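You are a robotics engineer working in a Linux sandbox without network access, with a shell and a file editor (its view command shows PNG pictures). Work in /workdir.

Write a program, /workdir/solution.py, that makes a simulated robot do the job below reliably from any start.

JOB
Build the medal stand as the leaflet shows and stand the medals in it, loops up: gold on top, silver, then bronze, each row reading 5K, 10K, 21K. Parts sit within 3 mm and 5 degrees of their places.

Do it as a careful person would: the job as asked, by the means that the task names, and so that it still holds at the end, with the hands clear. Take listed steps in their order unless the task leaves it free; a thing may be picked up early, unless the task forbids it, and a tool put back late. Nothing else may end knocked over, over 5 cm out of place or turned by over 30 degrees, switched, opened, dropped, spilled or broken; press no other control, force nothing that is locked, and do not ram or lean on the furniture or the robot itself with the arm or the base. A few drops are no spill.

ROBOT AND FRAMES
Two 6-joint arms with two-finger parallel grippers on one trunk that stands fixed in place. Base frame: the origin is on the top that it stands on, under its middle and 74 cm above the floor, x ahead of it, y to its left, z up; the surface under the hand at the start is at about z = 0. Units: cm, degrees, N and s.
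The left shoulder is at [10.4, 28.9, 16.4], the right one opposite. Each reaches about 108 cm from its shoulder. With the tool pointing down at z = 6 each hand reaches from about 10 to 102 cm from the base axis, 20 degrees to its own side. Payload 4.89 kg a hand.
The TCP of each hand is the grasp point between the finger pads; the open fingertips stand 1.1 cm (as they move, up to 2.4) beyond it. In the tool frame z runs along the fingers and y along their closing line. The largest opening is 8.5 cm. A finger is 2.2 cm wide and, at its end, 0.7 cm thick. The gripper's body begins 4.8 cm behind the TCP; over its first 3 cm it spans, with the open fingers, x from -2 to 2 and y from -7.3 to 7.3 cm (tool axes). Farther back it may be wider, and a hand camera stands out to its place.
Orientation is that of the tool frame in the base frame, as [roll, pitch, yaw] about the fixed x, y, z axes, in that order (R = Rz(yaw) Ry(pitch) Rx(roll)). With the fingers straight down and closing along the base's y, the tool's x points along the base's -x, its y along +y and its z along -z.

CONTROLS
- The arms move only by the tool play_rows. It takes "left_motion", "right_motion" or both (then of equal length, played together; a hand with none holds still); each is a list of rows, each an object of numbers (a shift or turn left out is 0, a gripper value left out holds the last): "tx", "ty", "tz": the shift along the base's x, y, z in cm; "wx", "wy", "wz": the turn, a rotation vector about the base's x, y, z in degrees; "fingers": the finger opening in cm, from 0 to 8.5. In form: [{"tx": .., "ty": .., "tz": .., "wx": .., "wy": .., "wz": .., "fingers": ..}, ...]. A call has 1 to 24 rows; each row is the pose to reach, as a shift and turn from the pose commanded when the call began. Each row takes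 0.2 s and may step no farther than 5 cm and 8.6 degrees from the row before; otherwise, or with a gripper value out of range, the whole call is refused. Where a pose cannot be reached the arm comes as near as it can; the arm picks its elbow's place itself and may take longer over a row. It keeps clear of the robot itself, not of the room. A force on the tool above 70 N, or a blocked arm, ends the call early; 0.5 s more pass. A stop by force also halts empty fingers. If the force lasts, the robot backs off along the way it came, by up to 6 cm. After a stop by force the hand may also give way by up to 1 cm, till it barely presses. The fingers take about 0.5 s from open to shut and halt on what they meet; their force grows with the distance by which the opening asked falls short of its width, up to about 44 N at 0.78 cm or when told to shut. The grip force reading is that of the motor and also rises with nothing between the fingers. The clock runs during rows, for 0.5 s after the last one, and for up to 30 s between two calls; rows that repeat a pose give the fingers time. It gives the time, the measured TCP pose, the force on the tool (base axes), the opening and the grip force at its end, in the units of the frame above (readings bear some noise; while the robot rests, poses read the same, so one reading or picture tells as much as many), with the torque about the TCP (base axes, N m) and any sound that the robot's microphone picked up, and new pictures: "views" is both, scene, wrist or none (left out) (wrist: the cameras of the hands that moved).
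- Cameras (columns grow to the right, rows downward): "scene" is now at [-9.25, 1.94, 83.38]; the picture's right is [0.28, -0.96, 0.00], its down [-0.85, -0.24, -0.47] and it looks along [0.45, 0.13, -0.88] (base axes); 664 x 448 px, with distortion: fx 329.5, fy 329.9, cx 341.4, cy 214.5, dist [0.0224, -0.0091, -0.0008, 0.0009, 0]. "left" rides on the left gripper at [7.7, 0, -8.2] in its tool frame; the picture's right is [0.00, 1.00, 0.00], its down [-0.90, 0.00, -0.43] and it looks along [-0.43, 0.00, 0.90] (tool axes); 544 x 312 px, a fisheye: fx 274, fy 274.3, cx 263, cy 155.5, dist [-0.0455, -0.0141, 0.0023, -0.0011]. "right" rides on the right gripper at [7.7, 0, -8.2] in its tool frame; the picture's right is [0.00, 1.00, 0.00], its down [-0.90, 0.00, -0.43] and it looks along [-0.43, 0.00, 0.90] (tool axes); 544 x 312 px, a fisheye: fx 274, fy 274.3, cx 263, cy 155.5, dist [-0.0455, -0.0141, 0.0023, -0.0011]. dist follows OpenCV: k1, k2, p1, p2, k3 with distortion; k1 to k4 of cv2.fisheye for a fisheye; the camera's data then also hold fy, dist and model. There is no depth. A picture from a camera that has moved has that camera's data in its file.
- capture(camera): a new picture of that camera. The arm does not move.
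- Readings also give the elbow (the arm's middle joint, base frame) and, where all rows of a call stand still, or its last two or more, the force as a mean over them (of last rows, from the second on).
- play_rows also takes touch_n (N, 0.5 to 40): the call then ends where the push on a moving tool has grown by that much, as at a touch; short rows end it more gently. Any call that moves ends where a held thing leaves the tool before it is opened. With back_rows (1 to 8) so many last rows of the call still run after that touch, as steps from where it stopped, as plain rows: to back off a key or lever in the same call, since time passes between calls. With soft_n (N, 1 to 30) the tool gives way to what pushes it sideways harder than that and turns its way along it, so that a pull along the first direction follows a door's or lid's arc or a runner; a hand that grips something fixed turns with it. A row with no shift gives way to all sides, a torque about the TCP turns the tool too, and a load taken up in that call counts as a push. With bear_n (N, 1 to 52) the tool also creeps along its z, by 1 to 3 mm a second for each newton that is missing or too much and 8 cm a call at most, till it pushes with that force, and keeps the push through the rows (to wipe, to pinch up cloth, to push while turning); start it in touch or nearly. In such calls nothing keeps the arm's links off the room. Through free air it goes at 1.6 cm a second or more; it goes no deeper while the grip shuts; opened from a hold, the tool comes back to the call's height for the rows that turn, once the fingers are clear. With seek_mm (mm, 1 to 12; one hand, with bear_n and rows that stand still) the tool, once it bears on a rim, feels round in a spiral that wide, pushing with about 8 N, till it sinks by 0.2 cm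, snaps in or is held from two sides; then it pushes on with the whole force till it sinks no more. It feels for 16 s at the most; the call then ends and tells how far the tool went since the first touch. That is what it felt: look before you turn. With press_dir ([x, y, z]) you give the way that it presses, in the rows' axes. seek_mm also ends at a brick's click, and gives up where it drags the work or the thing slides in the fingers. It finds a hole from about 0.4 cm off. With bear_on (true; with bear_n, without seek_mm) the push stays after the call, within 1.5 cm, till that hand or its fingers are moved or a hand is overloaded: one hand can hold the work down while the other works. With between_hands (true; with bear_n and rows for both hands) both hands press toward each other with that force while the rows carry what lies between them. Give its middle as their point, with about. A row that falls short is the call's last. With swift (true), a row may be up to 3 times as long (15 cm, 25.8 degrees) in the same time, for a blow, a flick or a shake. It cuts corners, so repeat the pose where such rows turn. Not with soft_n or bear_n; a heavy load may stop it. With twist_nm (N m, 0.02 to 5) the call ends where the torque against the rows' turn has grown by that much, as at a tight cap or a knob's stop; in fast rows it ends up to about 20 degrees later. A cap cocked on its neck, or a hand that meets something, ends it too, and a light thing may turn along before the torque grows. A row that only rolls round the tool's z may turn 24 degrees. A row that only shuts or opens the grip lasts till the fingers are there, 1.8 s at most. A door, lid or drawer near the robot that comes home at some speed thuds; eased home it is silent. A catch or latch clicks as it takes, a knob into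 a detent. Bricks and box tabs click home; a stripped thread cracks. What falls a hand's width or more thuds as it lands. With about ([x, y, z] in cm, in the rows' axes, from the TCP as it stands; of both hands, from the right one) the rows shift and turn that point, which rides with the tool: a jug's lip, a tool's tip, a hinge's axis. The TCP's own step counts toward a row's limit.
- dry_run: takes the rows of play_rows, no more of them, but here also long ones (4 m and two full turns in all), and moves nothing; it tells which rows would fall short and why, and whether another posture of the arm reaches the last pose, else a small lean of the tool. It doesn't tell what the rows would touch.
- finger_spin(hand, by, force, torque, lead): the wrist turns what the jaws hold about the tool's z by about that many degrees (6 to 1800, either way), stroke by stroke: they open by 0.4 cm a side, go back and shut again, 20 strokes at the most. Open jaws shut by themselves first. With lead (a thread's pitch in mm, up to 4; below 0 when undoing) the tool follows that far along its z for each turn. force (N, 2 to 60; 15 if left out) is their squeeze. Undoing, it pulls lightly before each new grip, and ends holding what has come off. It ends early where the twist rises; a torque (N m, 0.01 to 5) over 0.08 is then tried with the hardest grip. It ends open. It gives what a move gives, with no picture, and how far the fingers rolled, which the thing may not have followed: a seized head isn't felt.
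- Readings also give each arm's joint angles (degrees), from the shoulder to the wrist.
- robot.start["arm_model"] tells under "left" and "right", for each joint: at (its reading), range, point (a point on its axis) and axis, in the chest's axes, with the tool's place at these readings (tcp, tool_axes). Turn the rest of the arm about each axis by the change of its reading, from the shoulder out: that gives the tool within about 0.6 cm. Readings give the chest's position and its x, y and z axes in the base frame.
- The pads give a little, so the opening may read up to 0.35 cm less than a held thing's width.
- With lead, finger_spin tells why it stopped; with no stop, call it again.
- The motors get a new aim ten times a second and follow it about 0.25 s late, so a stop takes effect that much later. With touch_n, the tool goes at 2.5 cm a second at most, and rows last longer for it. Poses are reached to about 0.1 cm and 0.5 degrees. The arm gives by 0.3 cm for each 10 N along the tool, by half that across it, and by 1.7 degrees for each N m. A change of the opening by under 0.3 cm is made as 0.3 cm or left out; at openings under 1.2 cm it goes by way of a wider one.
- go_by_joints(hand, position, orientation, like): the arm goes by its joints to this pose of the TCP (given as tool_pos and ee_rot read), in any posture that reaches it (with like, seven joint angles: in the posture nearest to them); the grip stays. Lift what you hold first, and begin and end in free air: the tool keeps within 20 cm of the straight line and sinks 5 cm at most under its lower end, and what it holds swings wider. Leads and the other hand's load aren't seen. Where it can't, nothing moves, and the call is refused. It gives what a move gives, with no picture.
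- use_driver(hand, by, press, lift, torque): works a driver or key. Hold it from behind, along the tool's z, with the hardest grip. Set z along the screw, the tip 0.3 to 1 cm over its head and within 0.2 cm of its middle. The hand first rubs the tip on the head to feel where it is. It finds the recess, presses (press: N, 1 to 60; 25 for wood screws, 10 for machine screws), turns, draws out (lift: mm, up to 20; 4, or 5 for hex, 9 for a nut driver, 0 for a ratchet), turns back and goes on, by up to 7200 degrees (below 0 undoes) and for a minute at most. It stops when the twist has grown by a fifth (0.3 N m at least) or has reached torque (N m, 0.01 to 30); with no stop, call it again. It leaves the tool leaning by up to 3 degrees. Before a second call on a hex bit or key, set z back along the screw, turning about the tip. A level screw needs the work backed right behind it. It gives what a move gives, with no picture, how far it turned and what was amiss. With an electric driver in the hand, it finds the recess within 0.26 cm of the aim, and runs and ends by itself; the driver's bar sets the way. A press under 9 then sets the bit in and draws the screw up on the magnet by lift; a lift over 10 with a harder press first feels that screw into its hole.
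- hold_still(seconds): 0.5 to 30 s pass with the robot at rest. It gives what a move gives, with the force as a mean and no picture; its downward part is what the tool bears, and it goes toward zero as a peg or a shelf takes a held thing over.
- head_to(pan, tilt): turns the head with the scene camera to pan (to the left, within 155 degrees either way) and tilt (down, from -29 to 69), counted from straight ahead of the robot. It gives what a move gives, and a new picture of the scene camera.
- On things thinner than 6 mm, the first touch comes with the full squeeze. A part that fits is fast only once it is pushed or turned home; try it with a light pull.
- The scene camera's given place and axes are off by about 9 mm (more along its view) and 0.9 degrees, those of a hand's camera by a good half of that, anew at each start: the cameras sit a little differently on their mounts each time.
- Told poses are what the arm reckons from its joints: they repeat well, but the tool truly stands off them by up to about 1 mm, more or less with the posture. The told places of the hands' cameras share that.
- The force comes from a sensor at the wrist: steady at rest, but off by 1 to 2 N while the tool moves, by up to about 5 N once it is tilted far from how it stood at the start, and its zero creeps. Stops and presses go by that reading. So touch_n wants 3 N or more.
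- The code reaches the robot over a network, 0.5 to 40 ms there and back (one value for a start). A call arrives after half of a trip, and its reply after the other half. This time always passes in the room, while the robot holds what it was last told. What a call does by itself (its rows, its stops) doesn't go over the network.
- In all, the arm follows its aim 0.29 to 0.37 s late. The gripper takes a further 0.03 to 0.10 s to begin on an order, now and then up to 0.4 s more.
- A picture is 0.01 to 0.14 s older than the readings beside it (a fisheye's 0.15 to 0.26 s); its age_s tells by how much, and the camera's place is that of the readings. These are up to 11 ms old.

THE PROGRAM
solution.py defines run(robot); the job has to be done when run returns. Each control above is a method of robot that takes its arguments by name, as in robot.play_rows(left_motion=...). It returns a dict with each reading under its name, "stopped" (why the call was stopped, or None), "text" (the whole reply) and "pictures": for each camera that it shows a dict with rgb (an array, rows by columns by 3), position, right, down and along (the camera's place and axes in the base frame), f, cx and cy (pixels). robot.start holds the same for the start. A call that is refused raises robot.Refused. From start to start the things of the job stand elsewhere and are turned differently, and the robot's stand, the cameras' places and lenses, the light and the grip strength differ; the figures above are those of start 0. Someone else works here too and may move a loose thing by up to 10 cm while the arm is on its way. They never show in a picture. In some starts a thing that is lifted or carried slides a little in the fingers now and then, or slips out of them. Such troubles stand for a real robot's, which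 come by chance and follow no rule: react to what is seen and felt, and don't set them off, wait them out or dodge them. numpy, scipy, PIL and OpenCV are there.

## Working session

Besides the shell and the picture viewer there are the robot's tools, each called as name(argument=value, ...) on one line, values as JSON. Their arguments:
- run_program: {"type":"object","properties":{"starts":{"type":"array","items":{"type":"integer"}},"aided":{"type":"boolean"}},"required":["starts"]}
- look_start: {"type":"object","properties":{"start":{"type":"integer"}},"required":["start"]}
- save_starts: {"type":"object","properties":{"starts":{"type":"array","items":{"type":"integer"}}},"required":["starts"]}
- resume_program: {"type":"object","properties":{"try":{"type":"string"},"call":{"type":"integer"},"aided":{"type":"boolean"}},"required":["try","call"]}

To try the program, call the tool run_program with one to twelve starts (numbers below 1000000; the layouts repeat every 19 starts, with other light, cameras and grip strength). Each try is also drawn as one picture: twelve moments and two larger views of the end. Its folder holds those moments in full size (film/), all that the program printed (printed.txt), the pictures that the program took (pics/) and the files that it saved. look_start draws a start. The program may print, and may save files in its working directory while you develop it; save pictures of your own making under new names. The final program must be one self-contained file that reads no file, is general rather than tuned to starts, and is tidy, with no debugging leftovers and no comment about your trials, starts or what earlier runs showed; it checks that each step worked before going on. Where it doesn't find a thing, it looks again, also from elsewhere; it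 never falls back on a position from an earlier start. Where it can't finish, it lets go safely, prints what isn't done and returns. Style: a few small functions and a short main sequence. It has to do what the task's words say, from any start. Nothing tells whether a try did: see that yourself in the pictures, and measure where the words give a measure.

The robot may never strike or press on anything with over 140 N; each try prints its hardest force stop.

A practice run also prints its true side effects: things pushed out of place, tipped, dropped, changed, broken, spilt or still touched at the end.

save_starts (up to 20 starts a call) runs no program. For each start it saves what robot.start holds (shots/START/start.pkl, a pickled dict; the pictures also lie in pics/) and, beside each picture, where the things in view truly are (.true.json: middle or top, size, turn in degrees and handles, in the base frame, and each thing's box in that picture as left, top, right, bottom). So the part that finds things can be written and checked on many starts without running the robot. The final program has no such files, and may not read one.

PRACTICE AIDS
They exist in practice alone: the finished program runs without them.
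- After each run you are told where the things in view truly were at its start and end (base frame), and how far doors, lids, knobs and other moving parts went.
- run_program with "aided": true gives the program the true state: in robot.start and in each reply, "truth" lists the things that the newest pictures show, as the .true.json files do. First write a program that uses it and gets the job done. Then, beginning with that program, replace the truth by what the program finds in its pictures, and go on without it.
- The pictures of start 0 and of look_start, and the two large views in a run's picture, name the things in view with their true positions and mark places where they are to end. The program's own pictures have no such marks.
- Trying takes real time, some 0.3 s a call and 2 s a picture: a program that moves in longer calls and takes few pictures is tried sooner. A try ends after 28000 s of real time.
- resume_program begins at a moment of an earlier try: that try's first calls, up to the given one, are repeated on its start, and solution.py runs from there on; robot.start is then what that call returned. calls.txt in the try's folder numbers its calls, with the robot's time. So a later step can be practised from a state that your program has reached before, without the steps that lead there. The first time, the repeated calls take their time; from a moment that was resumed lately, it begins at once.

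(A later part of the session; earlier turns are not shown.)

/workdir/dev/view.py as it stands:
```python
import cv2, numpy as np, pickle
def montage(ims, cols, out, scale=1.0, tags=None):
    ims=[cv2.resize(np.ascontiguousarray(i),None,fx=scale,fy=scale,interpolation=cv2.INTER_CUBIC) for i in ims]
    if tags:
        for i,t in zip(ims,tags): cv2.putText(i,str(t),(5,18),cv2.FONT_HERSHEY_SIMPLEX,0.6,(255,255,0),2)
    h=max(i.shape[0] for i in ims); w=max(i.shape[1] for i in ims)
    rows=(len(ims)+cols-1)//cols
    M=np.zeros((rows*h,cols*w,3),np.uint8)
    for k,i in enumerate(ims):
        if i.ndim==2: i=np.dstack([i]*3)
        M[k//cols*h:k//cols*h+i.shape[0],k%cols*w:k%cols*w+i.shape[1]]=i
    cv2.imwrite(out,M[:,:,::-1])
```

```bash
cd /workdir && ls runs | tail -30 && python3 dev/sm.py 013 200 | cut -c1-220 | head -230
```

```text
009_start10
009_start2
009_start4
009_start6
009_start7
009_start8
009_start9
010_start0
010_start1
010_start11
010_start12
010_start13
010_start14
010_start15
010_start16
010_start17
010_start5
011_start0
011_start1
011_start15
011_start5
012_start1
013_start1
013_start15
013_start17
013_start18
013_start3
013_start5
013_start8
013_start9
== 013_start1 lllrrrrrrrrrrrrrrrllr
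134 side right [ 0. -0. 0.] 1.2 0
148 hook True -0.16 -0.03 0.38 [-0.3 -0.3 -0.2]
149 hook True -0.16 -0.03 0.36 [-0. -0.3 0.2]
150 hook True -0.16 -0.03 0.38 [ 0.1 -0.1 0.1]
151 hook True -0.16 -0.03 0.39 [-0.2 -0.1 0.1]
158 locate base 0.86 [15.2 17.2]
163 insert {(0, 0): 0.38}
166 hook True 0.16 0.02 0.38 [-0. -0.2 0. ]
167 hook True 0.16 0.02 0.38 [-0. -0.2 0. ]
168 hook True 0.16 0.02 0.36 [0.2 0. 0. ]
169 hook True 0.16 0.02 0.4 [-0. 0.5 0. ]
170 MISHAP the side did not go in
191 wide 4 [(0.86, [55.9, -27.6, 0.0]), (0.0, [4.2, 18.9, 1.0]), (0.0, [24.0, 38.3, 1.0]), (0.85, [55.9, -27.6, 0.0]), (0.86, [55.9, -27.6, 0.0]), (0.86, [55.9, -27.6, 0.0]), (0.86, [55.9, -27.6, 0.0]
204 close 4 0.89 [ 55.83 -27.62 5.04] [ 0. -0. 1.]
286 rail right [ 0. -0. 0.] 2.6 0
299 slid -0.01
303 insert {(0, 0): 0.47, (-0.12, 0.0): 0.6, (0.12, 0.0): -0.01}
333 rail right [ 0. -0. 0.] 2.6 0
338 MISHAP the rail did not go in
362 wide 3 [(0.95, [41.0, 37.2, 0.0]), (0.0, [15.4, 24.5, 10.2]), (0.94, [41.0, 37.2, 0.0]), (0.95, [41.0, 37.2, 0.0]), (0.94, [41.0, 37.2, 0.0]), (0.94, [41.0, 37.2, 0.0]), (0.94, [41.0, 37.2, 0.0])]
373 close 2 0.93 [40.99 37.17 1.4 ] [ 0. -0. 1.]
376 rail right [ 0. -0. 0.] 2.6 0
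380 MISHAP the rail did not go in
404 wide 3 [(0.95, [41.0, 37.1, 0.0]), (0.07, [16.0, 24.0, 9.4]), (0.95, [41.0, 37.1, 0.0]), (0.95, [41.0, 37.1, 0.0]), (0.95, [41.0, 37.1, 0.0]), (0.95, [41.0, 37.1, 0.0]), (0.95, [41.0, 37.1, 0.0])]
415 close 2 0.92 [41.01 37.14 1.41] [ 0. -0. 1.]
== 013_start15 llrrlllrllllllll
73 side left [ 0. -0. 180.] 1.2 0
86 hook True 0.13 -0.01 0.32 [-0.2 0.2 -0. ]
87 hook True 0.13 -0.01 0.33 [ 0.2 -0. -0. ]
88 hook True 0.13 -0.01 0.32 [-0.3 -0. -0. ]
89 hook True 0.13 -0.01 0.32 [ 0.2 -0.2 -0. ]
97 locate base 0.82 [28.9 -5.9]
103 insert {(0, 0): 0.29}
106 hook False 0.35 -0.06 0.3 [ 0. -0.1 0. ]
107 hook False 0.35 -0.06 0.3 [ 0. -0.1 -0.1]
108 hook False 0.35 -0.06 0.32 [0.1 0.1 0.1]
109 hook False 0.35 -0.06 0.33 [-0.1 0.1 0.1]
110 MISHAP the side did not go in
132 wide 5 [(0.86, [51.0, 19.0, 0.0]), (0.15, [28.9, 6.0, 2.0]), (0.38, [29.3, 20.4, 1.1]), (0.22, [49.4, 18.1, 5.9]), (0.87, [51.0, 19.0, 0.0]), (0.88, [51.0, 19.0, 0.0]), (0.87, [51.0, 19.0, 0.0]), 
146 close 4 0.87 [50.98 19.02 5.06] [-0. -0. 1.]
150 side left [ 0. -0. 0.] 1.2 0
162 hook True -0.01 -0.05 0.28 [-0.1 0.3 0. ]
163 hook True -0.01 -0.05 0.28 [ 0.3 -0.1 -0.1]
164 hook True -0.01 -0.05 0.27 [-0.2 -0.1 0. ]
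165 hook True -0.01 -0.05 0.28 [ 0. -0.1 0. ]
173 locate base 0.89 [28.9 -6. ]
178 insert {(0, 0): 0.22}
181 hook False 0.35 -0.03 0.25 [ 0. -0.3 0.1]
182 hook False 0.35 -0.03 0.28 [0.1 0.2 0.1]
183 hook False 0.35 -0.03 0.22 [ 0. -0.4 0.1]
184 hook False 0.35 -0.03 0.26 [-0.1 0.5 -0.2]
185 MISHAP the side did not go in
207 wide 5 [(0.81, [51.1, 19.1, 0.0]), (0.16, [28.8, 4.9, 0.7]), (0.21, [28.8, 19.9, 2.5]), (0.82, [51.1, 19.1, 0.0]), (0.82, [51.1, 19.1, 0.0]), (0.82, [51.1, 19.1, 0.0]), (0.82, [51.1, 19.1, 0.0]), 
221 close 4 0.89 [51.12 19.05 5.08] [-0. -0. 1.]
277 title plate left [-19. 0. 179.] 0.4 0
286 look base 0.0 [ 0.05 0.01 -0.02]
289 MISHAP it slipped out of the fingers
293 check side False 0.87 [-0.18 0.11 0.15] [-1. 1.5 -0. ]
314 wide 5 [(0.26, [28.6, -7.7, 16.8]), (0.0, [20.7, -6.9, 1.4]), (0.76, [18.1, -35.2, 0.8]), (0.8, [24.9, -7.8, 4.6]), (0.8, [24.9, -7.8, 4.6]), (0.81, [24.9, -7.8, 4.6]), (0.8, [24.9, -7.8, 4.6]), (
327 close 4 0.67 [24.97 -7.79 3.38] [-0. -0.13 0.99]
330 title plate left [ 0. -0. 0.] 0.4 0
342 slid 0.77
377 rail right [ 0. -0. 0.] 2.6 0
390 slid 0.63
541 bronze 5K medal left [ 0. -0. 0.] 0.4 0
548 MISHAP it slipped out of the fingers
574 wide 5 [(0.41, [28.7, -35.7, 17.5]), (0.0, [23.5, -0.5, 5.4]), (0.53, [27.9, -36.3, 0.7]), (0.48, [28.9, -16.9, 4.6]), (0.55, [23.0, -19.1, 5.8]), (0.54, [34.4, -17.5, 11.8]), (0.33, [23.0, -8.0, 
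589 close 4 0.0 [ 25.28 -18.42 4.44] [-0.4 -0.79 -0.46]
602 close 4 0.49 [ 34.21 -16.27 8.34] [ 0.46 0.14 -0.88]
618 wide 5 [(0.0, [27.9, -34.1, 16.1]), (0.0, [25.6, 1.4, 6.5]), (0.0, [28.9, -34.2, 0.1]), (0.49, [28.2, -13.2, 9.0]), (0.45, [31.0, 8.6, 0.5]), (0.45, [69.9, 5.0, 13.2]), (0.51, [32.4, -8.1, 19.8]),
632 close 4 0.0 [31.84 -5.38 18.27] [ 0.84 0.04 -0.54]
646 close 4 0.0 [ 29.59 -12.12 12.09] [ 0.33 -0.83 0.44]
664 wide 5 [(0.43, [28.0, -36.0, 17.4]), (0.0, [24.6, -1.1, 4.7]), (0.54, [28.0, -36.2, 0.6]), (0.55, [31.5, -15.3, 7.2]), (0.55, [24.7, -19.5, 1.4]), (0.0, [50.2, -18.9, 10.5]), (0.0, [19.6, -11.9, 2
678 close 4 0.31 [ 25.05 -18.26 3.04] [-0.23 0.2 0.95]
693 close 4 0.32 [ 29.67 -17.79 6.67] [ 0.98 -0.17 -0.09]
709 wide 5 [(0.0, [28.6, -34.7, 16.1]), (0.0, [25.2, 0.5, 5.0]), (0.0, [29.5, -33.8, 1.0]), (0.51, [29.7, 8.0, 2.4]), (0.0, [38.0, 2.5, 13.4]), (0.0, [44.7, 9.4, -7.5]), (0.0, [66.6, 7.5, -5.7]), (0.0
722 close 4 0.17 [31.69 7.18 4.04] [-0.74 -0.65 -0.13]
739 wide 5 [(0.0, [28.1, -36.3, 16.3]), (0.0, [25.1, 2.6, 5.4]), (0.26, [28.4, -36.0, 0.7]), (0.0, [47.4, -10.8, -2.3]), (0.0, [43.1, -18.5, -1.0]), (0.0, [22.7, -4.7, -13.4]), (0.0, [34.6, -15.4, 18.
759 wide 4 [(0.0, [28.2, -35.4, 16.6]), (0.0, [23.1, 1.3, 5.8]), (0.0, [28.1, -35.9, 0.7]), (0.32, [27.9, 13.9, 15.0]), (0.48, [23.0, 17.0, 10.5]), (0.0, [42.8, 15.1, 16.9]), (0.0, [48.5, 85.9, 9.3]),
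774 close 4 0.0 [20.55 16.85 10.82] [-0.74 -0.63 -0.23]
798 wide 5 [(0.0, [29.2, -36.5, 16.6]), (0.0, [23.2, -1.1, 5.0]), (0.42, [27.9, -36.2, 0.8]), (0.5, [24.9, -16.6, 0.7]), (0.31, [32.9, -37.0, 25.8]), (0.0, [26.9, -4.8, 1.6]), (0.0, [20.0, -10.6, 0.5]
811 close 4 0.35 [ 25.48 -16.1 3.5 ] [-0.4 -0.13 0.91]
829 close 4 0.42 [ 28.18 -36.1 3.26] [-0. -0.05 1. ]
829 Stopped: the bronze 5K medal could not be got back. Not in place: bronze 5K medal, bronze 10K medal, bronze 21K medal
! 289 heard: thud
! 289 stopped in row 6 (left hand): the held thing left the tool; the commanded pose is now the measured one
! 548 stopped in row 4 (left hand): the held thing left the tool; the commanded pose is now the measured one
== 013_start17 rrlllrrrrrrrrrl
129 title plate left [ 0. -12. 0.] 0.4 0
142 slid -0.02
148 insert {(0, 0): 0.75, (-0.12, 0.0): 0.79, (0.12, 0.0): 0.95, (0.0, -0.12): -0.03}
265 gold 21K medal right [ 0. -0. 0.] 0.4 0
278 slid 0.01
280 insert {(0, 0): 1.27, (-0.12, 0.0): 0.01}
== 013_start18 lllllllllllllllrl
117 title plate left [ 0. -0. 0.] 0.4 0
130 slid 0.05
142 insert {(0, 0): 1.05, (-0.12, 0.0): 1.04, (0.12, 0.0): 1.06, (0.0, -0.12): 0.28, (-0.12, -0.12): 1.04, (0.12, -0.12): 1.0, (0.0, -0.24): 0.07}
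191 rail left [ 0. -0. 0.] 2.6 0
198 MISHAP it slipped out of the fingers
218 wide 4 [(0.06, [37.6, 48.1, 18.0]), (0.0, [28.5, -3.9, 9.7]), (0.87, [38.0, 51.9, 1.4]), (0.87, [38.0, 51.9, 1.4]), (0.87, [38.0, 51.9, 1.4]), (0.88, [38.0, 51.9, 1.3]), (0.87, [38.0, 51.9, 1.3])]
225 close 2 0.9 [37.72 53.29 1.34] [0. 1. 0.02]
228 rail left [-90. 0. 0.] 2.8 None
232 take -0.35 2.8
237 in hand 0.25 [0.02 0.03 0.02] [-0.4 -0.1 -0.9] [31. 0. 21.] [ 0. -0. 0.]
289 gold 10K medal left [ 0. -0. 0.] 0.4 0
302 slid 0.27
357 silver 10K medal left [ 0. -0. 0.] 0.4 0
362 MISHAP it slipped out of the fingers
389 wide 5 [(0.39, [22.5, -37.5, 4.3]), (0.57, [33.9, -2.7, 7.4]), (0.72, [21.9, -38.2, 0.5]), (0.72, [21.9, -38.2, 0.5]), (0.52, [12.4, -27.5, 19.0]), (0.34, [39.3, -17.8, 26.3]), (0.58, [25.1, -40.8
399 close 3 0.76 [ 21.74 -38.16 3.33] [0.01 0.07 1. ]
! 198 stopped in row 5 (left hand): the held thing left the tool; the commanded pose is now the measured one
! 362 stopped in row 5 (left hand): the held thing left the tool; the commanded pose is now the measured one
== 013_start3 lllllllrrrrrrrl
139 rail left [ 0. -0. 0.] 2.6 0
152 slid -0.09
156 insert {(0, 0): 0.47, (-0.12, 0.0): 0.62, (0.12, 0.0): -0.09}
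385 bronze 21K medal left [ 0. -0. 0.] 0.4 0
405 check bronze 5K medal False 0.74 [ 0.01 -0. -0.07] [ 0. 4.8 -0. ]
== 013_start5 lll
109 rail left [ 0. -0. 0.] 2.6 0
130 Stopped: no hand can take the side to its place. Not in place: side, side, title plate, rail, rail, rail, gold 5K medal, gold 10K medal, gold 21K medal, silver 5K medal, silver 10K medal, silver 2
== 013_start8 lllllllllllllllrr
72 side left [ 0. -0. 0.] 1.2 0
82 insert {(0, 0): 0.37}
85 hook True -0.1 -0.02 0.48 [0. 0.2 0. ]
86 hook True -0.1 -0.02 0.48 [-0.1 -0.1 0. ]
87 hook True -0.1 -0.02 0.51 [ 0.1 -0.6 0. ]
88 hook True -0.1 -0.02 0.47 [ 0.2 0.4 -0.1]
95 locate base 0.88 [32.2 3.3]
100 insert {(0, 0): 0.39}
103 hook True -0.04 -0.0 0.48 [-0.2 0.2 -0.2]
104 hook True -0.04 -0.0 0.46 [ 0. -0.1 0.2]
105 hook True -0.04 -0.0 0.46 [ 0. -0.2 0.2]
106 hook True -0.04 -0.0 0.46 [ 0. 0.2 -0.2]
107 MISHAP the side did not go in
127 wide 5 [(0.86, [43.4, 2.6, 1.5]), (0.86, [43.4, 2.6, 1.5]), (0.22, [36.0, 27.7, 1.9]), (0.86, [43.4, 2.6, 1.5]), (0.86, [43.4, 2.6, 1.5]), (0.86, [43.4, 2.6, 1.5]), (0.87, [43.4, 2.6, 1.5]), (0.87
140 close 4 0.77 [43.35 2.88 6.55] [ 0.07 -0. 1. ]
165 side left [ 0. -0. 0.] 1.2 0
176 slid 2.32
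186 insert {(0, 0): 0.82, (0.0, -0.12): 0.82, (0.0, 0.12): 0.81, (0.0, -0.24): 0.83, (0.0, 0.24): 0.83}
189 seek [0.47 0.09 0.97]
196 locate base 0.93 [32.2 3.4]
203 slid 0.92
208 hook False 0.39 -0.0 0.0 [-0. 0. -0.2]
213 check side False 0.67 [-0.24 0.19 0.29] [-1.8 2.2 0.2]
239 rail left [ 0. -0. 0.] 2.6 0
252 slid -0.07
268 insert {(0, 0): 0.4, (-0.12, 0.0): 0.45, (0.12, 0.0): 0.44, (0.0, -0.12): 0.54, (0.0, 0.12): 0.43, (-0.12, -0.12): 1.16, (0.12, -0.12): 0.49, (-0.12, 0.12): 0.48, (0.12, 0.12): 0.43}
378 silver 5K medal left [ 0. -0. 0.] 0.4 0
385 MISHAP it slipped out of the fingers
408 wide 5 [(0.31, [40.4, -7.1, 24.9]), (0.0, [38.3, 2.0, 7.4]), (0.28, [39.3, -30.8, 0.5]), (0.84, [42.4, -10.4, 0.0]), (0.84, [42.4, -10.4, 0.0]), (0.84, [42.4, -10.4, 0.0]), (0.84, [42.4, -10.4, 0.
420 close 4 0.87 [41.37 -8.04 1.12] [ 0.03 -0.98 0.17]
423 silver 5K medal left [ 81. -47. 47.] 5 None
427 take -0.47 5.04
432 in hand 0.32 [-0.02 0.08 -0.22] [ 2.9 -4.1 1.3] [30. 0. 20.] [ 0. -0. 0.]
464 silver 10K medal left [ 0. -0. 0.] 0.4 0
477 slid 0.67
! 385 heard: thud
! 385 stopped in row 18 (left hand): the held thing left the tool; the commanded pose is now the measured one
== 013_start9 lllllllllllllll
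71 side left [ 0. -0. 180.] 1.2 0
80 look base 0.76 [0.02 0.31 0.08]
94 side left [ 0. -0. 0.] 1.2 0
113 check side False 0.81 [-0.17 0.12 0.23] [-1.2 0.6 -0.2]
120 title plate left [ 0. -0. 0.] 0.4 0
133 slid 0.05
139 insert {(0, 0): 0.87, (-0.12, 0.0): 1.06, (0.12, 0.0): 0.87, (0.0, -0.12): 0.07}
188 rail left [ 0. 12. 0.] 2.6 0
201 slid -0.06
205 insert {(0, 0): 0.31, (-0.12, 0.0): 0.81, (0.12, 0.0): 0.23}
234 gold 10K medal left [ 0. -0. 0.] 0.4 0
247 slid -0.01
249 insert {(0, 0): 1.25, (-0.12, 0.0): 0.01}
258 gold 21K medal left [ 0. -0. 0.] 0.4 0
271 slid 0.66
322 silver 21K medal left [ 0. -0. 0.] 0.4 0
334 slid 0.56
385 bronze 21K medal left [ 0. -0. 0.] 0.4 0
397 slid -0.07
405 insert {(0, 0): 1.19, (-0.12, 0.0): 1.21, (0.12, 0.0): 1.17, (0.0, -0.12): 1.33, (0.0, 0.12): -0.07}
```

```bash
cd /workdir && cat dev/ev.py dev/show.py dev/plan.py; cat dev/e7.py
```

```text
import pickle,sys
L=pickle.load(open(sys.argv[1]+'/log.pkl','rb'))
a,b=int(sys.argv[2]),int(sys.argv[3])
keep=sys.argv[4].split(',') if len(sys.argv)>4 else ['stopped','tool_pos','ee_rot','force','width','joint','Stopped','short']
for n,name,kw,text in L['events']:
    if a<=n<=b:
        arm='left' if 'left_motion' in kw else 'right' if 'right_motion' in kw else ''
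        kw={k:({kk:round(vv,2) for kk,vv in v[0].items()},v[1]) if 'motion' in k else v for k,v in kw.items()}
        print(n,name,kw)
        if name!='capture':
            other='right' if arm=='left' else 'left'
            print('    ',' | '.join(l for l in text.split('\n') if not l.startswith((other,'chest','head')) and 'elbow' not in l))
import sys,pickle
sys.path.insert(0,'dev')
from view import montage
L=pickle.load(open(sys.argv[1]+'/log.pkl','rb'))
idx=eval(sys.argv[2]) if len(sys.argv)>2 else range(len(L['shots']))
S=[L['shots'][i] for i in idx]
montage([s['pic']['rgb'] for s in S],int(sys.argv[3]) if len(sys.argv)>3 else 3,'pics/m.png',float(sys.argv[4]) if len(sys.argv)>4 else 1,[f"{i} {s['arm']} {s['by']}" for i,s in zip(idx,S)])
exec(open('/workdir/dev/off.py').read())
import json
def setup(st):
    start=pickle.load(open(f'/workdir/shots/{st}/start.pkl','rb'))
    tr=json.load(open(glob.glob(f'/workdir/shots/{st}/pics/*scene*.true.json')[0])); tr=tr if isinstance(tr,list) else tr['things']
    cell,kit=Cell(Fake(start)),Kit()
    base,srack,sides,rails,mrack,plate,medals=truth_things(tr)
    kit.base.place,kit.side_rack.place,kit.medal_rack.place=base.T,srack.T,mrack.T
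    if len(rails)<3: rails.append(Thing('',RAIL,flat(30,48,0,0)))
    for a,b in zip(kit.rails,rails): a.place=b.T
    for t,n in zip(kit.medals,['silver 10K','gold 5K','bronze 21K','gold 10K','bronze 5K','silver 21K','bronze 10K','gold 21K','silver 5K']): t.name,t.shape=n+' medal',MEDALS[n.split()[1]]
    front=max(np.r_[apply(base.T,[(x,y,0) for x in(-14.5,14.5) for y in (-10,10)]),apply(mrack.T,[(x,y,0) for x in(-10,10) for y in (-10,10)])][:,0])
    cell.walls[1]=max(69,base.T[1,3]+70); cell.things=kit.all+[Thing('leaflet',LEAFLET,flat(front+4,base.T[1,3]-5,0,0))]
    for a in cell.arms: a.width=1.6; a.T=a.body(PARKED+(a.inward*60,0,0,0,0,0))[0]; a.parked=a.balls()
    return cell,kit
if __name__=='__main__':
  for st in eval(sys.argv[1]):
    cell,kit=setup(st); out=[]; t0=time.time(); steps=leaflet_steps(kit)
    def bring(cell,part,seat):
        w=next(ways(cell,part,seat),None)
        out.append(('*' if not seat.holder else '')+(f"{w[0].name[0]}{w[1].cost:.1f}"+(f"h{max(T[2,3] for T in w[3]):.0f}" if w[3] else 'HAND') if w else 'NONE'))
        if w: cell.active=w[0]
        part.put(seat.at(0),seat.holder); return True
    check=lambda *a:None
    build(cell,kit,steps)
    print(st,*out,f'{time.time()-t0:.0f}s',flush=True)

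RNG = np.random.default_rng()
DROP = set()
_go = Cell.go
def go(self, arm, goal, fingers=None):
    part = self.held(arm)
    if part in DROP:
        DROP.discard(part)
        poses = self.route(arm, arm.T, goal, self.load(part, inv(part.place)))
        k = RNG.integers(1, len(poses))
        print('DROP at', k, len(poses), poses[k][:3, 3].round(1))
        arm.gripped = 0
        rows = arm.rows((poses[1:] + [goal] * 3)[:k + 2])
        if len(rows) > 24:
            arm.play(poses[1:k - 10]); rows = arm.rows((poses[1:] + [goal] * 3)[k - 11:k + 2])
        for r in rows[-3:]: r['fingers'] = part.shape.thickness + 2.5
        arm.read(self.robot.play_rows(**{arm.name + '_motion': rows}))
        raise Astray('dropped')
    return _go(self, arm, goal, fingers)
Cell.go = go

def dataset(cell, part):
    arm = part.holder if isinstance(part.holder, Arm) else cell.active
    arm.gripped = 0
    spot = part.middle * (1, 1, 0) + 2 * Z
    cell.things.remove(part); part.holder = None
    print('LOST', part.name, spot.round(1))
    arm.move(raised(arm.T, 5), 1.2)
    DEV['tag'] = ('wide', part.name, spot)
    cell.views(spot, *(around(spot, 10, 30, b + np.array([0, -25, 25])) for b in (0, 120, 240)))
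    t = truth_of(part)
    if not t:
        DEV['truth'] = cell.robot.capture(camera='scene').get('truth'); t = truth_of(part)
    print('TRUTH', t)
    if t:
        known = [u.middle for u in cell.things if u.shape is part.shape]
        c = np.array(max(t, key=lambda u: min([norm(k - u['centre']) for k in known] + [99]))['centre'])
        if c[2] > -5:
            DEV['tag'] = ('close', part.name, c)
            cell.views(c, *(around(c, 8, 21, b + np.array([0, -25, 25])) for b in (60, 180, 300)))
    DEV['tag'] = None

_insert = insert
def insert(arm, part, T, depth):
    if '5K' in part.name:
        a = RNG.uniform(-8, 8); print('TILT', round(a, 1)); DEV['tilt'] = a
        T = T @ flat(0, 0, 2.5) @ pose(turn=a * Y) @ flat(0, 0, -2.5)
    _insert(arm, part, T, depth)

def run(robot):
    cell, kit = Cell(Spy(robot)), Kit()
    try:
        for arm in cell.arms:
            arm.move(raised(arm.T, max(0, 42 - arm.T[2, 3])), 1.2)
        survey(cell, kit)
        read_medals(cell, kit)
        steps = leaflet_steps(kit)
        lay_out_rails(cell, steps)
        DROP.update(RNG.choice(kit.medals, 4, replace=False))
        for part, seat in steps:
            try:
                bring(cell, part, seat)
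                DEV['tag'] = ('check', part.name, DEV.pop('tilt', 0))
                front = yaw_of(seat.at(0)) - 90
                bearings = [front + a for a in (0, -20, 20)] + ([front + 180 + a for a in (0, -20, 20)] if part.shape is SIDE else [])
                if not cell.view(part.middle, *around(part.middle, 14, 17, bearings), *around(part.middle, 14, 22, bearings)): print('NO VIEW')
                DEV['tag'] = None
            except Astray as e:
                print('ASTRAY', e)
                dataset(cell, part)
                if part.shape in (SIDE, RAIL): break
        cell.park(cell.active)
        DEV['truth'] = cell.robot.capture(camera='scene').get('truth')
    except Exception:
        print(traceback.format_exc())
    finally:
        dump()
```

```bash
cd /workdir && python3 dev/ev.py runs/013_start1 134 152 | cut -c1-520; grep -n -A8 "^134" runs/013_start1/dbg.txt | cut -c1-200
```

```text
135 capture {'camera': 'right'}
136 play_rows {'right_motion': ({'tx': -0.04, 'ty': -0.02, 'tz': -5.5, 'wx': 0.25, 'wy': -0.07, 'wz': 0.37}, 6), 'touch_n': 6}
     clock: 323.5 | right_tool_pos: [26.52, 38.66, 10.23] | right_ee_rot: [-179.8, -0.1, -172.4] | right_force: [0.6, 0.1, 0.0] | right_torque: [0.0, 0.07, -0.01] | right_width: 2.4 | right_grip_force: 0.1 | right_joint angles: [66.5, 52.7, 0.0, 48.6, 101.0, 90.0, 58.9] | right joints allow a turn about the tool's z of: [110.0, -230.0]
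137 play_rows {'right_motion': ({'tx': -0.08, 'ty': -0.03, 'tz': -1.56, 'wx': 0.25, 'wy': -0.07, 'wz': -0.13}, 6), 'touch_n': 4}
     clock: 325.3 | right_tool_pos: [26.52, 38.65, 8.63] | right_ee_rot: [179.8, 0.1, -172.4] | right_force: [0.4, 0.2, -0.3] | right_mean force: [0.33, 0.16, -0.36] | right_torque: [-0.02, 0.05, -0.02] | right_width: 2.4 | right_grip_force: 0.0 | right_joint angles: [66.5, 52.9, 0.0, 50.7, 103.8, 89.9, 58.8] | right joints allow a turn about the tool's z of: [110.0, -230.0]
138 play_rows {'right_motion': ({'tx': 0.0, 'ty': 0.0, 'tz': 0.0, 'wx': -0.0, 'wy': -0.0, 'wz': 0.0, 'fingers': 0}, 2)}
     clock: 326.5 | right_tool_pos: [26.51, 38.65, 8.64] | right_ee_rot: [179.8, 0.1, -172.4] | right_force: [0.3, 0.2, -0.1] | right_mean force: [0.25, 0.12, -0.13] | right_torque: [-0.03, 0.04, -0.03] | right_width: 1.2 | right_grip_force: 40.9 | right_joint angles: [66.5, 52.9, 0.0, 50.6, 103.8, 89.9, 58.8] | right joints allow a turn about the tool's z of: [110.0, -230.0]
139 play_rows {'right_motion': ({'tx': 0.0, 'ty': 0.0, 'tz': 3.0, 'wx': -0.0, 'wy': -0.0, 'wz': 0.0}, 5)}
     clock: 328.2 | right_tool_pos: [26.46, 38.61, 11.65] | right_ee_rot: [179.8, 0.1, -172.4] | right_force: [0.5, 0.3, -1.1] | right_torque: [-0.03, 0.04, -0.01] | right_width: 1.2 | right_grip_force: 40.7 | right_joint angles: [66.5, 51.8, 0.0, 48.3, 100.4, 89.9, 58.8] | right joints allow a turn about the tool's z of: [110.0, -230.0]
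141 play_rows {'right_motion': ({'tx': -21.11, 'ty': -15.69, 'tz': 16.75, 'wx': -0.23, 'wy': -0.1, 'wz': 77.08}, 20)}
     clock: 332.9 | right_tool_pos: [5.38, 22.91, 28.39] | right_ee_rot: [179.8, 0.2, -95.3] | right_force: [0.6, 0.2, -1.8] | right_torque: [-0.04, 0.07, -0.02] | right_width: 1.2 | right_grip_force: 40.6 | right_joint angles: [78.5, 19.8, 0.0, 75.8, 95.8, 89.8, -6.2] | right joints allow a turn about the tool's z of: [180.0, -170.0]
142 play_rows {'right_motion': ({'tx': -1.18, 'ty': -1.56, 'tz': -16.28, 'wx': -0.21, 'wy': -0.2, 'wz': 4.79}, 7)}
     clock: 334.9 | right_tool_pos: [4.18, 21.41, 12.08] | right_ee_rot: [-179.9, -0.3, -90.9] | right_force: [0.3, -0.3, -1.4] | right_mean force: [0.28, 0.15, -1.78] | right_torque: [0.05, 0.03, -0.02] | right_width: 1.2 | right_grip_force: 41.3 | right_joint angles: [79.5, 24.6, 0.0, 93.9, 118.2, 90.2, -9.6] | right joints allow a turn about the tool's z of: [180.0, -160.0]
143 capture {'camera': 'right'}
144 play_rows {'right_motion': ({'tx': 0.05, 'ty': 0.2, 'tz': -1.48, 'wx': -4.69, 'wy': 0.17, 'wz': 0.42}, 6), 'touch_n': 5}
     clock: 336.8 | right_tool_pos: [4.21, 21.54, 10.63] | right_ee_rot: [179.8, -5.0, -90.3] | right_force: [0.4, 0.2, -0.7] | right_mean force: [0.44, -0.05, -0.75] | right_torque: [-0.01, 0.04, 0.01] | right_width: 1.2 | right_grip_force: 40.6 | right_joint angles: [79.7, 27.7, 0.0, 90.4, 113.1, 90.7, -9.9] | right joints allow a turn about the tool's z of: [180.0, -160.0]
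145 play_rows {'right_motion': ({'tx': 0.02, 'ty': 0.07, 'tz': -2.23, 'wx': 0.0, 'wy': -0.18, 'wz': -0.16}, 20), 'touch_n': 3.5}
     clock: 340.5 | right_tool_pos: [4.26, 21.58, 9.04] | right_ee_rot: [179.8, -4.9, -90.3] | right_force: [0.5, 0.4, 0.4] | right_torque: [0.08, 0.0, 0.0] | right_width: 1.2 | right_grip_force: 41.3 | right_joint angles: [79.7, 28.7, 0.0, 91.4, 115.3, 90.7, -10.0] | right joints allow a turn about the tool's z of: [180.0, -160.0] | stopped in row 16 (right hand): the force on the tool changed by as much as was asked; the commanded pose now lies on the row's line, as far along as the tool got
146 play_rows {'right_motion': ({'tx': 0.0, 'ty': 0.0, 'tz': 0.15, 'wx': -0.0, 'wy': 0.0, 'wz': 0.0}, 1)}
     clock: 341.3 | right_tool_pos: [4.25, 21.58, 9.21] | right_ee_rot: [179.8, -5.0, -90.3] | right_force: [0.3, 0.1, -0.7] | right_torque: [0.0, -0.01, -0.02] | right_width: 1.2 | right_grip_force: 40.7 | right_joint angles: [79.7, 28.6, 0.0, 91.2, 114.9, 90.7, -9.9] | right joints allow a turn about the tool's z of: [180.0, -160.0]
147 play_rows {'right_motion': ({'tx': 0.01, 'ty': 0.75, 'tz': 0.0, 'wx': 0.0, 'wy': 0.0, 'wz': -0.0}, 9), 'touch_n': 3}
     clock: 343.0 | right_tool_pos: [4.3, 21.87, 9.17] | right_ee_rot: [179.8, -5.2, -90.3] | right_force: [0.2, -0.3, -0.9] | right_torque: [0.04, -0.03, -0.01] | right_width: 1.2 | right_grip_force: 41.0 | right_joint angles: [79.7, 29.1, 0.0, 90.5, 114.5, 90.7, -9.9] | right joints allow a turn about the tool's z of: [180.0, -160.0] | stopped in row 6 (right hand): the force on the tool changed by as much as was asked; the commanded pose now lies on the row's line, as far along as the tool got
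148 play_rows {'right_motion': ({'tx': -0.04, 'ty': -0.69, 'tz': -1.08, 'wx': 5.2, 'wy': -0.22, 'wz': -0.17}, 13), 'touch_n': 9}
     clock: 345.6 | right_tool_pos: [4.19, 21.23, 8.97] | right_ee_rot: [-179.7, 0.3, -90.7] | right_force: [0.3, 0.3, -0.1] | right_torque: [0.08, -0.05, -0.04] | right_width: 1.2 | right_grip_force: 41.1 | right_joint angles: [79.5, 26.3, 0.0, 96.7, 123.4, 90.3, -9.8] | right joints allow a turn about the tool's z of: [180.0, -160.0] | stopped in row 11 (right hand): the force on the tool changed by as much as was asked; the commanded pose now lies on the row's line, as far along as the tool got
149 play_rows {'right_motion': ({'tx': 0.07, 'ty': 0.05, 'tz': -0.88, 'wx': -0.29, 'wy': 0.32, 'wz': 0.22}, 9), 'touch_n': 9}
     clock: 347.4 | right_tool_pos: [4.28, 21.18, 8.95] | right_ee_rot: [-180.0, 0.3, -90.3] | right_force: [0.3, -0.5, 1.5] | right_torque: [-0.13, -0.01, -0.05] | right_width: 1.2 | right_grip_force: 40.6 | right_joint angles: [79.3, 26.2, 0.0, 96.8, 123.4, 89.9, -10.4] | right joints allow a turn about the tool's z of: [180.0, -160.0] | stopped in row 6 (right hand): the force on the tool changed by as much as was asked; the commanded pose now lies on the row's line, as far along as the tool got
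150 play_rows {'right_motion': ({'tx': -0.02, 'ty': -0.1, 'tz': -0.86, 'wx': -0.29, 'wy': 0.02, 'wz': -0.18}, 9), 'touch_n': 9}
     clock: 349.2 | right_tool_pos: [4.28, 21.16, 8.97] | right_ee_rot: [179.9, 0.1, -90.4] | right_force: [0.1, 0.3, 0.1] | right_torque: [-0.02, -0.01, -0.03] | right_width: 1.2 | right_grip_force: 41.2 | right_joint angles: [79.3, 26.3, 0.0, 96.7, 123.0, 89.9, -10.4] | right joints allow a turn about the tool's z of: [180.0, -160.0] | stopped in row 6 (right hand): the force on the tool changed by as much as was asked; the commanded pose now lies on the row's line, as far along as the tool got
151 play_rows {'right_motion': ({'tx': -0.02, 'ty': 0.22, 'tz': -0.88, 'wx': -0.1, 'wy': -0.08, 'wz': -0.08}, 10), 'touch_n': 9}
     clock: 351.2 | right_tool_pos: [4.25, 21.4, 8.98] | right_ee_rot: [-179.8, 0.1, -90.4] | right_force: [0.9, 0.6, -0.2] | right_torque: [-0.02, 0.1, -0.03] | right_width: 1.2 | right_grip_force: 40.9 | right_joint angles: [79.5, 26.6, 0.0, 96.3, 123.0, 90.2, -10.2] | right joints allow a turn about the tool's z of: [180.0, -160.0] | stopped in row 7 (right hand): the force on the tool changed by as much as was asked; the commanded pose now lies on the row's line, as far along as the tool got
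152 play_rows {'right_motion': ({'tx': 0.0, 'ty': 0.0, 'tz': 4.0, 'wx': 0.0, 'wy': -0.0, 'wz': -0.0}, 7)}
     clock: 353.2 | right_tool_pos: [4.24, 21.36, 12.98] | right_ee_rot: [-180.0, -0.6, -90.4] | right_force: [0.8, 0.1, -1.0] | right_mean force: [0.61, 0.16, -0.91] | right_torque: [-0.01, 0.08, -0.01] | right_width: 1.2 | right_grip_force: 40.1 | right_joint angles: [79.4, 24.1, 0.0, 93.2, 116.7, 90.1, -10.2] | right joints allow a turn about the tool's z of: [180.0, -160.0]
18:134 side right [ 0. -0.  0.] 1.2 0
19-135   look side rack 0.72 [-0.1  -0.01 -0.02]
20-138  take -0.04 1.2
21-143   look base 0.96 [ 0.03 -0.02 -0.02]
22-145  insert {(0, 0): 0.04}
23-148  hook True -0.16 -0.03 0.38 [-0.3 -0.3 -0.2]
24-149  hook True -0.16 -0.03 0.36 [-0.  -0.3  0.2]
25-150  hook True -0.16 -0.03 0.38 [ 0.1 -0.1  0.1]
26-151  hook True -0.16 -0.03 0.39 [-0.2 -0.1  0.1]
```

```bash
cd /workdir && for r in runs/01[0-3]*; do echo $r $(grep -E "insert|hook" $r/dbg.txt | grep -B1 hook | grep -v '^--' | awk '{ if ($2=="insert") printf "[i %s] ", $NF; else printf "%s %s %s; ", substr($3,1,1), $4, $6}' | cut -c1-260); done
```

```text
runs/010_start0
runs/010_start1
runs/010_start11
runs/010_start12
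runs/010_start13
runs/010_start14
runs/010_start15
runs/010_start16
runs/010_start17
runs/010_start5
runs/011_start0 [i -0.04}] T -0.08 0.33; [i -0.07}] T 0.01 -0.05; [i 0.02}] T -0.1 0.03;
runs/011_start1 [i 0.09}] T -0.12 0.09; [i 0.03}] T -0.05 0.02;
runs/011_start15 [i -0.0}] T -0.01 0.01; [i -0.04}] T -0.07 0.01;
runs/011_start5
runs/012_start1
runs/013_start1 [i 0.04}] T -0.16 0.38; T -0.16 0.36; T -0.16 0.38; T -0.16 0.39; [i 0.38}] T 0.16 0.38; T 0.16 0.38; T 0.16 0.36; T 0.16 0.4; [i 0.04}] T -0.04 0.05; [i -0.01}] T -0.06 -0.01;
runs/013_start15 [i -0.04}] T 0.13 0.32; T 0.13 0.33; T 0.13 0.32; T 0.13 0.32; [i 0.29}] F 0.35 0.3; F 0.35 0.3; F 0.35 0.32; F 0.35 0.33; [i -0.07}] T -0.01 0.28; T -0.01 0.28; T -0.01 0.27; T -0.01 0.28; [i 0.22}] F 0.35 0.25; F 0.35 0.28; F 0.35 0.22; F 0.35 0.26; [i 0.07}
runs/013_start17 [i -0.03}] T -0.19 -0.02; [i 0.0}] T -0.15 -0.02;
runs/013_start18 [i -0.0}] T -0.05 0.01; [i 0.01}] T 0.03 0.0;
runs/013_start3 [i 0.05}] T -0.02 0.07; [i -0.04}] T -0.1 -0.0;
runs/013_start5
runs/013_start8 [i 0.37}] T -0.1 0.48; T -0.1 0.48; T -0.1 0.51; T -0.1 0.47; [i 0.39}] T -0.04 0.48; T -0.04 0.46; T -0.04 0.46; T -0.04 0.46; [i -0.07}] T -0.08 -0.05; [i -0.08}] F 0.39 0.0;
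runs/013_start9 [i 0.02}] T -0.31 -0.0; [i -0.01}] T -0.01 -0.01;grep: runs/012_start1/dbg.txt: No such file or directory
```

```bash
cd /workdir && python3 dev/ev.py runs/013_start1 333 345 | cut -c1-330; python3 dev/ev.py runs/013_start5 120 135 | cut -c1-330; cat runs/013_start5/calls.txt | sed -n 105,135p | cut -c1-150
```

```text
334 capture {'camera': 'right'}
335 play_rows {'right_motion': ({'tx': 0.07, 'ty': 0.05, 'tz': -5.53, 'wx': 0.23, 'wy': -0.02, 'wz': -0.43}, 6), 'touch_n': 6}
     clock: 690.1 | right_tool_pos: [41.03, 37.23, 4.96] | right_ee_rot: [179.9, 0.4, -120.1] | right_force: [0.0, 0.1, -0.3] | right_torque: [-0.02, -0.02, -0.01] | right_width: 3.44 | right_grip_force: 0.0 | right_joint angles: [57.2, 60.7, 0.0, 41.2, 102.3, 89.9, -2.7] | right joints allow a turn about the tool's z of: [170.0
336 play_rows {'right_motion': ({'tx': 0.02, 'ty': -0.05, 'tz': -1.54, 'wx': -0.39, 'wy': 0.11, 'wz': 0.07}, 6), 'touch_n': 4}
     clock: 692.0 | right_tool_pos: [41.08, 37.21, 3.44] | right_ee_rot: [-179.9, -0.4, -120.1] | right_force: [0.3, 0.1, -0.6] | right_mean force: [0.49, 0.08, -0.19] | right_torque: [0.01, 0.03, -0.02] | right_width: 3.44 | right_grip_force: 0.1 | right_joint angles: [57.3, 62.0, 0.0, 40.7, 102.3, 90.1, -2.6] | right joints al
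337 play_rows {'right_motion': ({'tx': 0.0, 'ty': 0.0, 'tz': 0.0, 'wx': 0.0, 'wy': -0.0, 'wz': 0.0, 'fingers': 0}, 2)}
     clock: 693.2 | right_tool_pos: [41.08, 37.21, 3.45] | right_ee_rot: [-179.9, -0.4, -120.1] | right_force: [0.3, 0.0, 0.0] | right_mean force: [0.3, -0.12, 0.21] | right_torque: [0.08, -0.01, -0.02] | right_width: 2.6 | right_grip_force: 40.9 | right_joint angles: [57.2, 62.0, 0.0, 40.8, 102.4, 90.1, -2.6] | right joints all
338 play_rows {'right_motion': ({'tx': 0.0, 'ty': 0.0, 'tz': 3.0, 'wx': 0.0, 'wy': -0.0, 'wz': 0.0}, 5)}
     clock: 694.8 | right_tool_pos: [41.09, 37.21, 6.4] | right_ee_rot: [-179.9, -0.4, -120.1] | right_force: [0.9, -0.2, -1.3] | right_torque: [0.03, 0.12, -0.02] | right_width: 2.6 | right_grip_force: 40.7 | right_joint angles: [57.3, 60.8, 0.0, 38.7, 99.0, 90.1, -2.6] | right joints allow a turn about the tool's z of: [170.0,
340 play_rows {'right_motion': ({'tx': -0.07, 'ty': 0.01, 'tz': 1.85, 'wx': 0.4, 'wy': -0.11, 'wz': 0.1}, 3)}
     clock: 697.7 | right_tool_pos: [41.02, 37.19, 8.26] | right_ee_rot: [179.9, 0.3, -120.1] | right_force: [0.5, 0.1, -1.7] | right_torque: [-0.03, 0.05, -0.05] | right_width: 2.6 | right_grip_force: 41.1 | right_joint angles: [57.2, 59.5, 0.0, 38.7, 98.4, 89.9, -2.7] | right joints allow a turn about the tool's z of: [170.0, 
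341 play_rows {'right_motion': ({'tx': 0.0, 'ty': 0.03, 'tz': -1.83, 'wx': -0.31, 'wy': 0.06, 'wz': 0.1}, 4), 'touch_n': 8}
     clock: 699.5 | right_tool_pos: [41.04, 37.19, 6.41] | right_ee_rot: [-179.9, -0.4, -120.1] | right_force: [0.2, 0.1, -0.9] | right_mean force: [0.35, -0.04, -1.13] | right_torque: [-0.03, 0.0, -0.03] | right_width: 2.6 | right_grip_force: 40.4 | right_joint angles: [57.3, 60.7, 0.0, 38.8, 99.2, 90.1, -2.6] | right joints al
342 play_rows {'right_motion': ({'tx': 0.0, 'ty': 0.0, 'tz': -6.41, 'wx': 0.0, 'wy': -0.0, 'wz': 0.0}, 15), 'touch_n': 5}
     clock: 701.7 | right_tool_pos: [41.05, 37.23, 3.42] | right_ee_rot: [-179.9, -0.3, -120.1] | right_force: [-0.5, -0.5, 1.1] | right_torque: [-0.04, 0.02, 0.0] | right_width: 2.6 | right_grip_force: 41.5 | right_joint angles: [57.3, 61.9, 0.0, 40.9, 102.5, 90.1, -2.6] | right joints allow a turn about the tool's z of: [170.0
343 play_rows {'right_motion': ({'tx': 0.0, 'ty': 0.0, 'tz': 0.0, 'wx': -0.0, 'wy': -0.0, 'wz': 0.0, 'fingers': 4.1}, 2)}
     clock: 703.3 | right_tool_pos: [41.05, 37.23, 3.42] | right_ee_rot: [-179.9, -0.3, -120.1] | right_force: [-0.1, 0.2, -0.4] | right_mean force: [-0.22, 0.09, -0.19] | right_torque: [-0.03, -0.04, -0.02] | right_width: 4.16 | right_grip_force: 0.1 | right_joint angles: [57.3, 61.9, 0.0, 41.0, 102.5, 90.1, -2.6] | right joint
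344 play_rows {'right_motion': ({'tx': 0.01, 'ty': 0.04, 'tz': 7.0, 'wx': -0.0, 'wy': -0.0, 'wz': 0.0}, 5)}
     clock: 705.0 | right_tool_pos: [41.01, 37.25, 10.42] | right_ee_rot: [-179.9, -0.3, -120.1] | right_force: [0.2, 0.1, -1.0] | right_torque: [0.0, 0.0, -0.03] | right_width: 4.16 | right_grip_force: 0.0 | right_joint angles: [57.3, 59.6, 0.0, 35.1, 94.4, 90.1, -2.6] | right joints allow a turn about the tool's z of: [170.0, 
120 play_rows {'left_motion': ({'tx': -0.06, 'ty': -0.0, 'tz': -4.54, 'wx': -0.14, 'wy': -0.04, 'wz': -0.4}, 18), 'touch_n': 4}
     clock: 279.0 | left_tool_pos: [47.67, -20.21, 3.45] | left_ee_rot: [-179.8, -0.1, -120.1] | left_force: [-0.2, -0.3, 0.6] | left_torque: [0.08, -0.07, 0.01] | left_width: 2.6 | left_grip_force: 26.8 | left_joint angles: [45.9, 44.0, 0.0, 75.7, 119.8, 89.9, 105.8] | left joints allow a turn about the tool's z of: [280.0, -70
121 play_rows {'left_motion': ({'tx': 0.0, 'ty': 0.0, 'tz': 0.0, 'wx': 0.0, 'wy': 0.0, 'wz': -0.0, 'fingers': 3.4}, 2)}
     clock: 280.3 | left_tool_pos: [47.67, -20.21, 3.45] | left_ee_rot: [-179.8, -0.1, -120.1] | left_force: [-0.2, -0.2, 0.0] | left_mean force: [-0.37, -0.21, 0.07] | left_torque: [0.04, -0.02, 0.0] | left_width: 3.44 | left_grip_force: 0.1 | left_joint angles: [45.9, 44.0, 0.0, 75.7, 119.8, 89.9, 105.8] | left joints allow a 
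122 play_rows {'left_motion': ({'tx': -0.02, 'ty': 0.02, 'tz': 7.0, 'wx': 0.0, 'wy': 0.0, 'wz': -0.0}, 5)}
     clock: 282.0 | left_tool_pos: [47.59, -20.11, 10.38] | left_ee_rot: [-179.9, -0.1, -120.1] | left_force: [-0.2, -0.1, -0.2] | left_torque: [0.03, -0.01, -0.03] | left_width: 3.44 | left_grip_force: 0.1 | left_joint angles: [45.8, 39.6, 0.0, 72.3, 112.0, 89.9, 105.8] | left joints allow a turn about the tool's z of: [280.0, 
124 play_rows {'left_motion': ({'tx': 3.96, 'ty': 47.06, 'tz': 20.14, 'wx': 0.09, 'wy': -0.08, 'wz': -30.4, 'fingers': 2.4}, 20)}
     clock: 289.1 | left_tool_pos: [51.55, 26.9, 30.55] | left_ee_rot: [-179.7, -0.2, -150.5] | left_force: [0.0, -0.2, 0.1] | left_torque: [0.06, 0.01, 0.0] | left_width: 2.37 | left_grip_force: 0.2 | left_joint angles: [2.0, -4.0, 0.0, 99.9, 95.9, 89.7, 31.5] | left joints allow a turn about the tool's z of: [200.0, -140.0]
125 play_rows {'left_motion': ({'tx': -19.5, 'ty': 17.74, 'tz': -14.89, 'wx': 0.31, 'wy': -0.18, 'wz': -26.82, 'fingers': 2.4}, 19)}
     clock: 293.6 | left_tool_pos: [32.02, 44.63, 15.66] | left_ee_rot: [179.9, 0.5, -177.3] | left_force: [-0.6, -0.2, 0.0] | left_mean force: [0.09, 0.09, -0.6] | left_torque: [0.04, -0.08, 0.0] | left_width: 2.37 | left_grip_force: 0.0 | left_joint angles: [-36.8, -36.9, 0.0, 142.6, 106.1, 89.8, -34.1] | left joints allow a t
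128 play_rows {'left_motion': ({'tx': 0.03, 'ty': 0.01, 'tz': -0.0, 'wx': -0.84, 'wy': 0.03, 'wz': 131.52, 'fingers': 2.4}, 20)}
     clock: 298.6 | left_tool_pos: [32.06, 44.65, 15.63] | left_ee_rot: [-179.8, -0.3, -46.0] | left_force: [-0.3, -0.3, -0.1] | left_torque: [0.04, -0.05, -0.01] | left_width: 2.37 | left_grip_force: 0.1 | left_joint angles: [-36.9, -36.6, 0.0, 142.5, 106.0, 89.7, 97.1] | left joints allow a turn about the tool's z of: [270.0, 
129 play_rows {'left_motion': ({'tx': -0.01, 'ty': -0.01, 'tz': 0.03, 'wx': -0.15, 'wy': 0.33, 'wz': 48.68, 'fingers': 2.4}, 10)}
     clock: 301.4 | left_tool_pos: [32.07, 44.66, 15.68] | left_ee_rot: [179.7, -0.1, 3.0] | left_force: [-0.3, -0.1, -0.2] | left_mean force: [-0.27, -0.1, -0.21] | left_torque: [0.03, -0.02, -0.02] | left_width: 2.37 | left_grip_force: 0.0 | left_joint angles: [-36.9, -36.4, 0.0, 142.3, 105.8, 89.7, 146.1] | left joints allow 
132 play_rows {'left_motion': ({'tx': -7.43, 'ty': -25.4, 'tz': 20.98, 'wx': 0.1, 'wy': -0.36, 'wz': -129.67}, 20)}
     clock: 306.3 | left_tool_pos: [24.58, 19.27, 36.68] | left_ee_rot: [179.8, 0.0, -126.6] | left_force: [-0.4, -0.1, -0.3] | left_torque: [0.04, -0.04, 0.0] | left_width: 2.37 | left_grip_force: 0.1 | left_joint angles: [23.6, -31.4, 0.0, 109.2, 77.7, 90.0, 77.0] | left joints allow a turn about the tool's z of: [250.0, -90.0
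133 play_rows {'left_motion': ({'tx': -30.84, 'ty': 1.47, 'tz': 19.63, 'wx': -0.26, 'wy': 0.07, 'wz': -136.57}, 20)}
     clock: 311.0 | left_tool_pos: [-6.18, 20.75, 56.25] | left_ee_rot: [180.0, -0.1, 96.8] | left_force: [0.0, -0.4, -0.3] | left_torque: [0.07, 0.02, 0.0] | left_width: 2.37 | left_grip_force: 0.1 | left_joint angles: [86.7, -26.3, 0.0, 74.8, 48.4, 90.0, 3.5] | left joints allow a turn about the tool's z of: [170.0, -170.0]
134 play_rows {'left_motion': ({'tx': -1.23, 'ty': 1.2, 'tz': 0.89, 'wx': -0.1, 'wy': -0.01, 'wz': -6.8}, 4)}
     clock: 312.5 | left_tool_pos: [-7.39, 21.89, 57.18] | left_ee_rot: [-179.6, 0.1, 90.0] | left_force: [-0.2, -0.3, -0.4] | left_mean force: [-0.47, -0.24, -0.3] | left_torque: [0.06, -0.02, 0.0] | left_width: 2.37 | left_grip_force: 0.1 | left_joint angles: [89.5, -26.1, 0.0, 73.0, 47.0, 89.6, -0.5] | left joints allow a tur
105 242.5 s dry_run
106 247.2 s play_rows
107 251.9 s play_rows
108 254.2 s play_rows
109 254.3 s dry_run
110 254.3 s capture
111 257.2 s play_rows
112 259.1 s play_rows
113 260.4 s play_rows
114 262.1 s play_rows
115 262.4 s dry_run
116 267.1 s play_rows
117 271.8 s play_rows
118 274.1 s play_rows
119 276.1 s play_rows
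120 279.0 s play_rows
121 280.3 s play_rows
122 282.0 s play_rows
123 284.4 s dry_run
124 289.1 s play_rows
125 293.6 s play_rows
126 293.6 s dry_run
127 293.9 s dry_run
128 298.6 s play_rows
129 301.4 s play_rows
130 301.4 s dry_run
131 301.6 s dry_run
132 306.3 s play_rows
133 311.0 s play_rows
134 312.5 s play_rows
```

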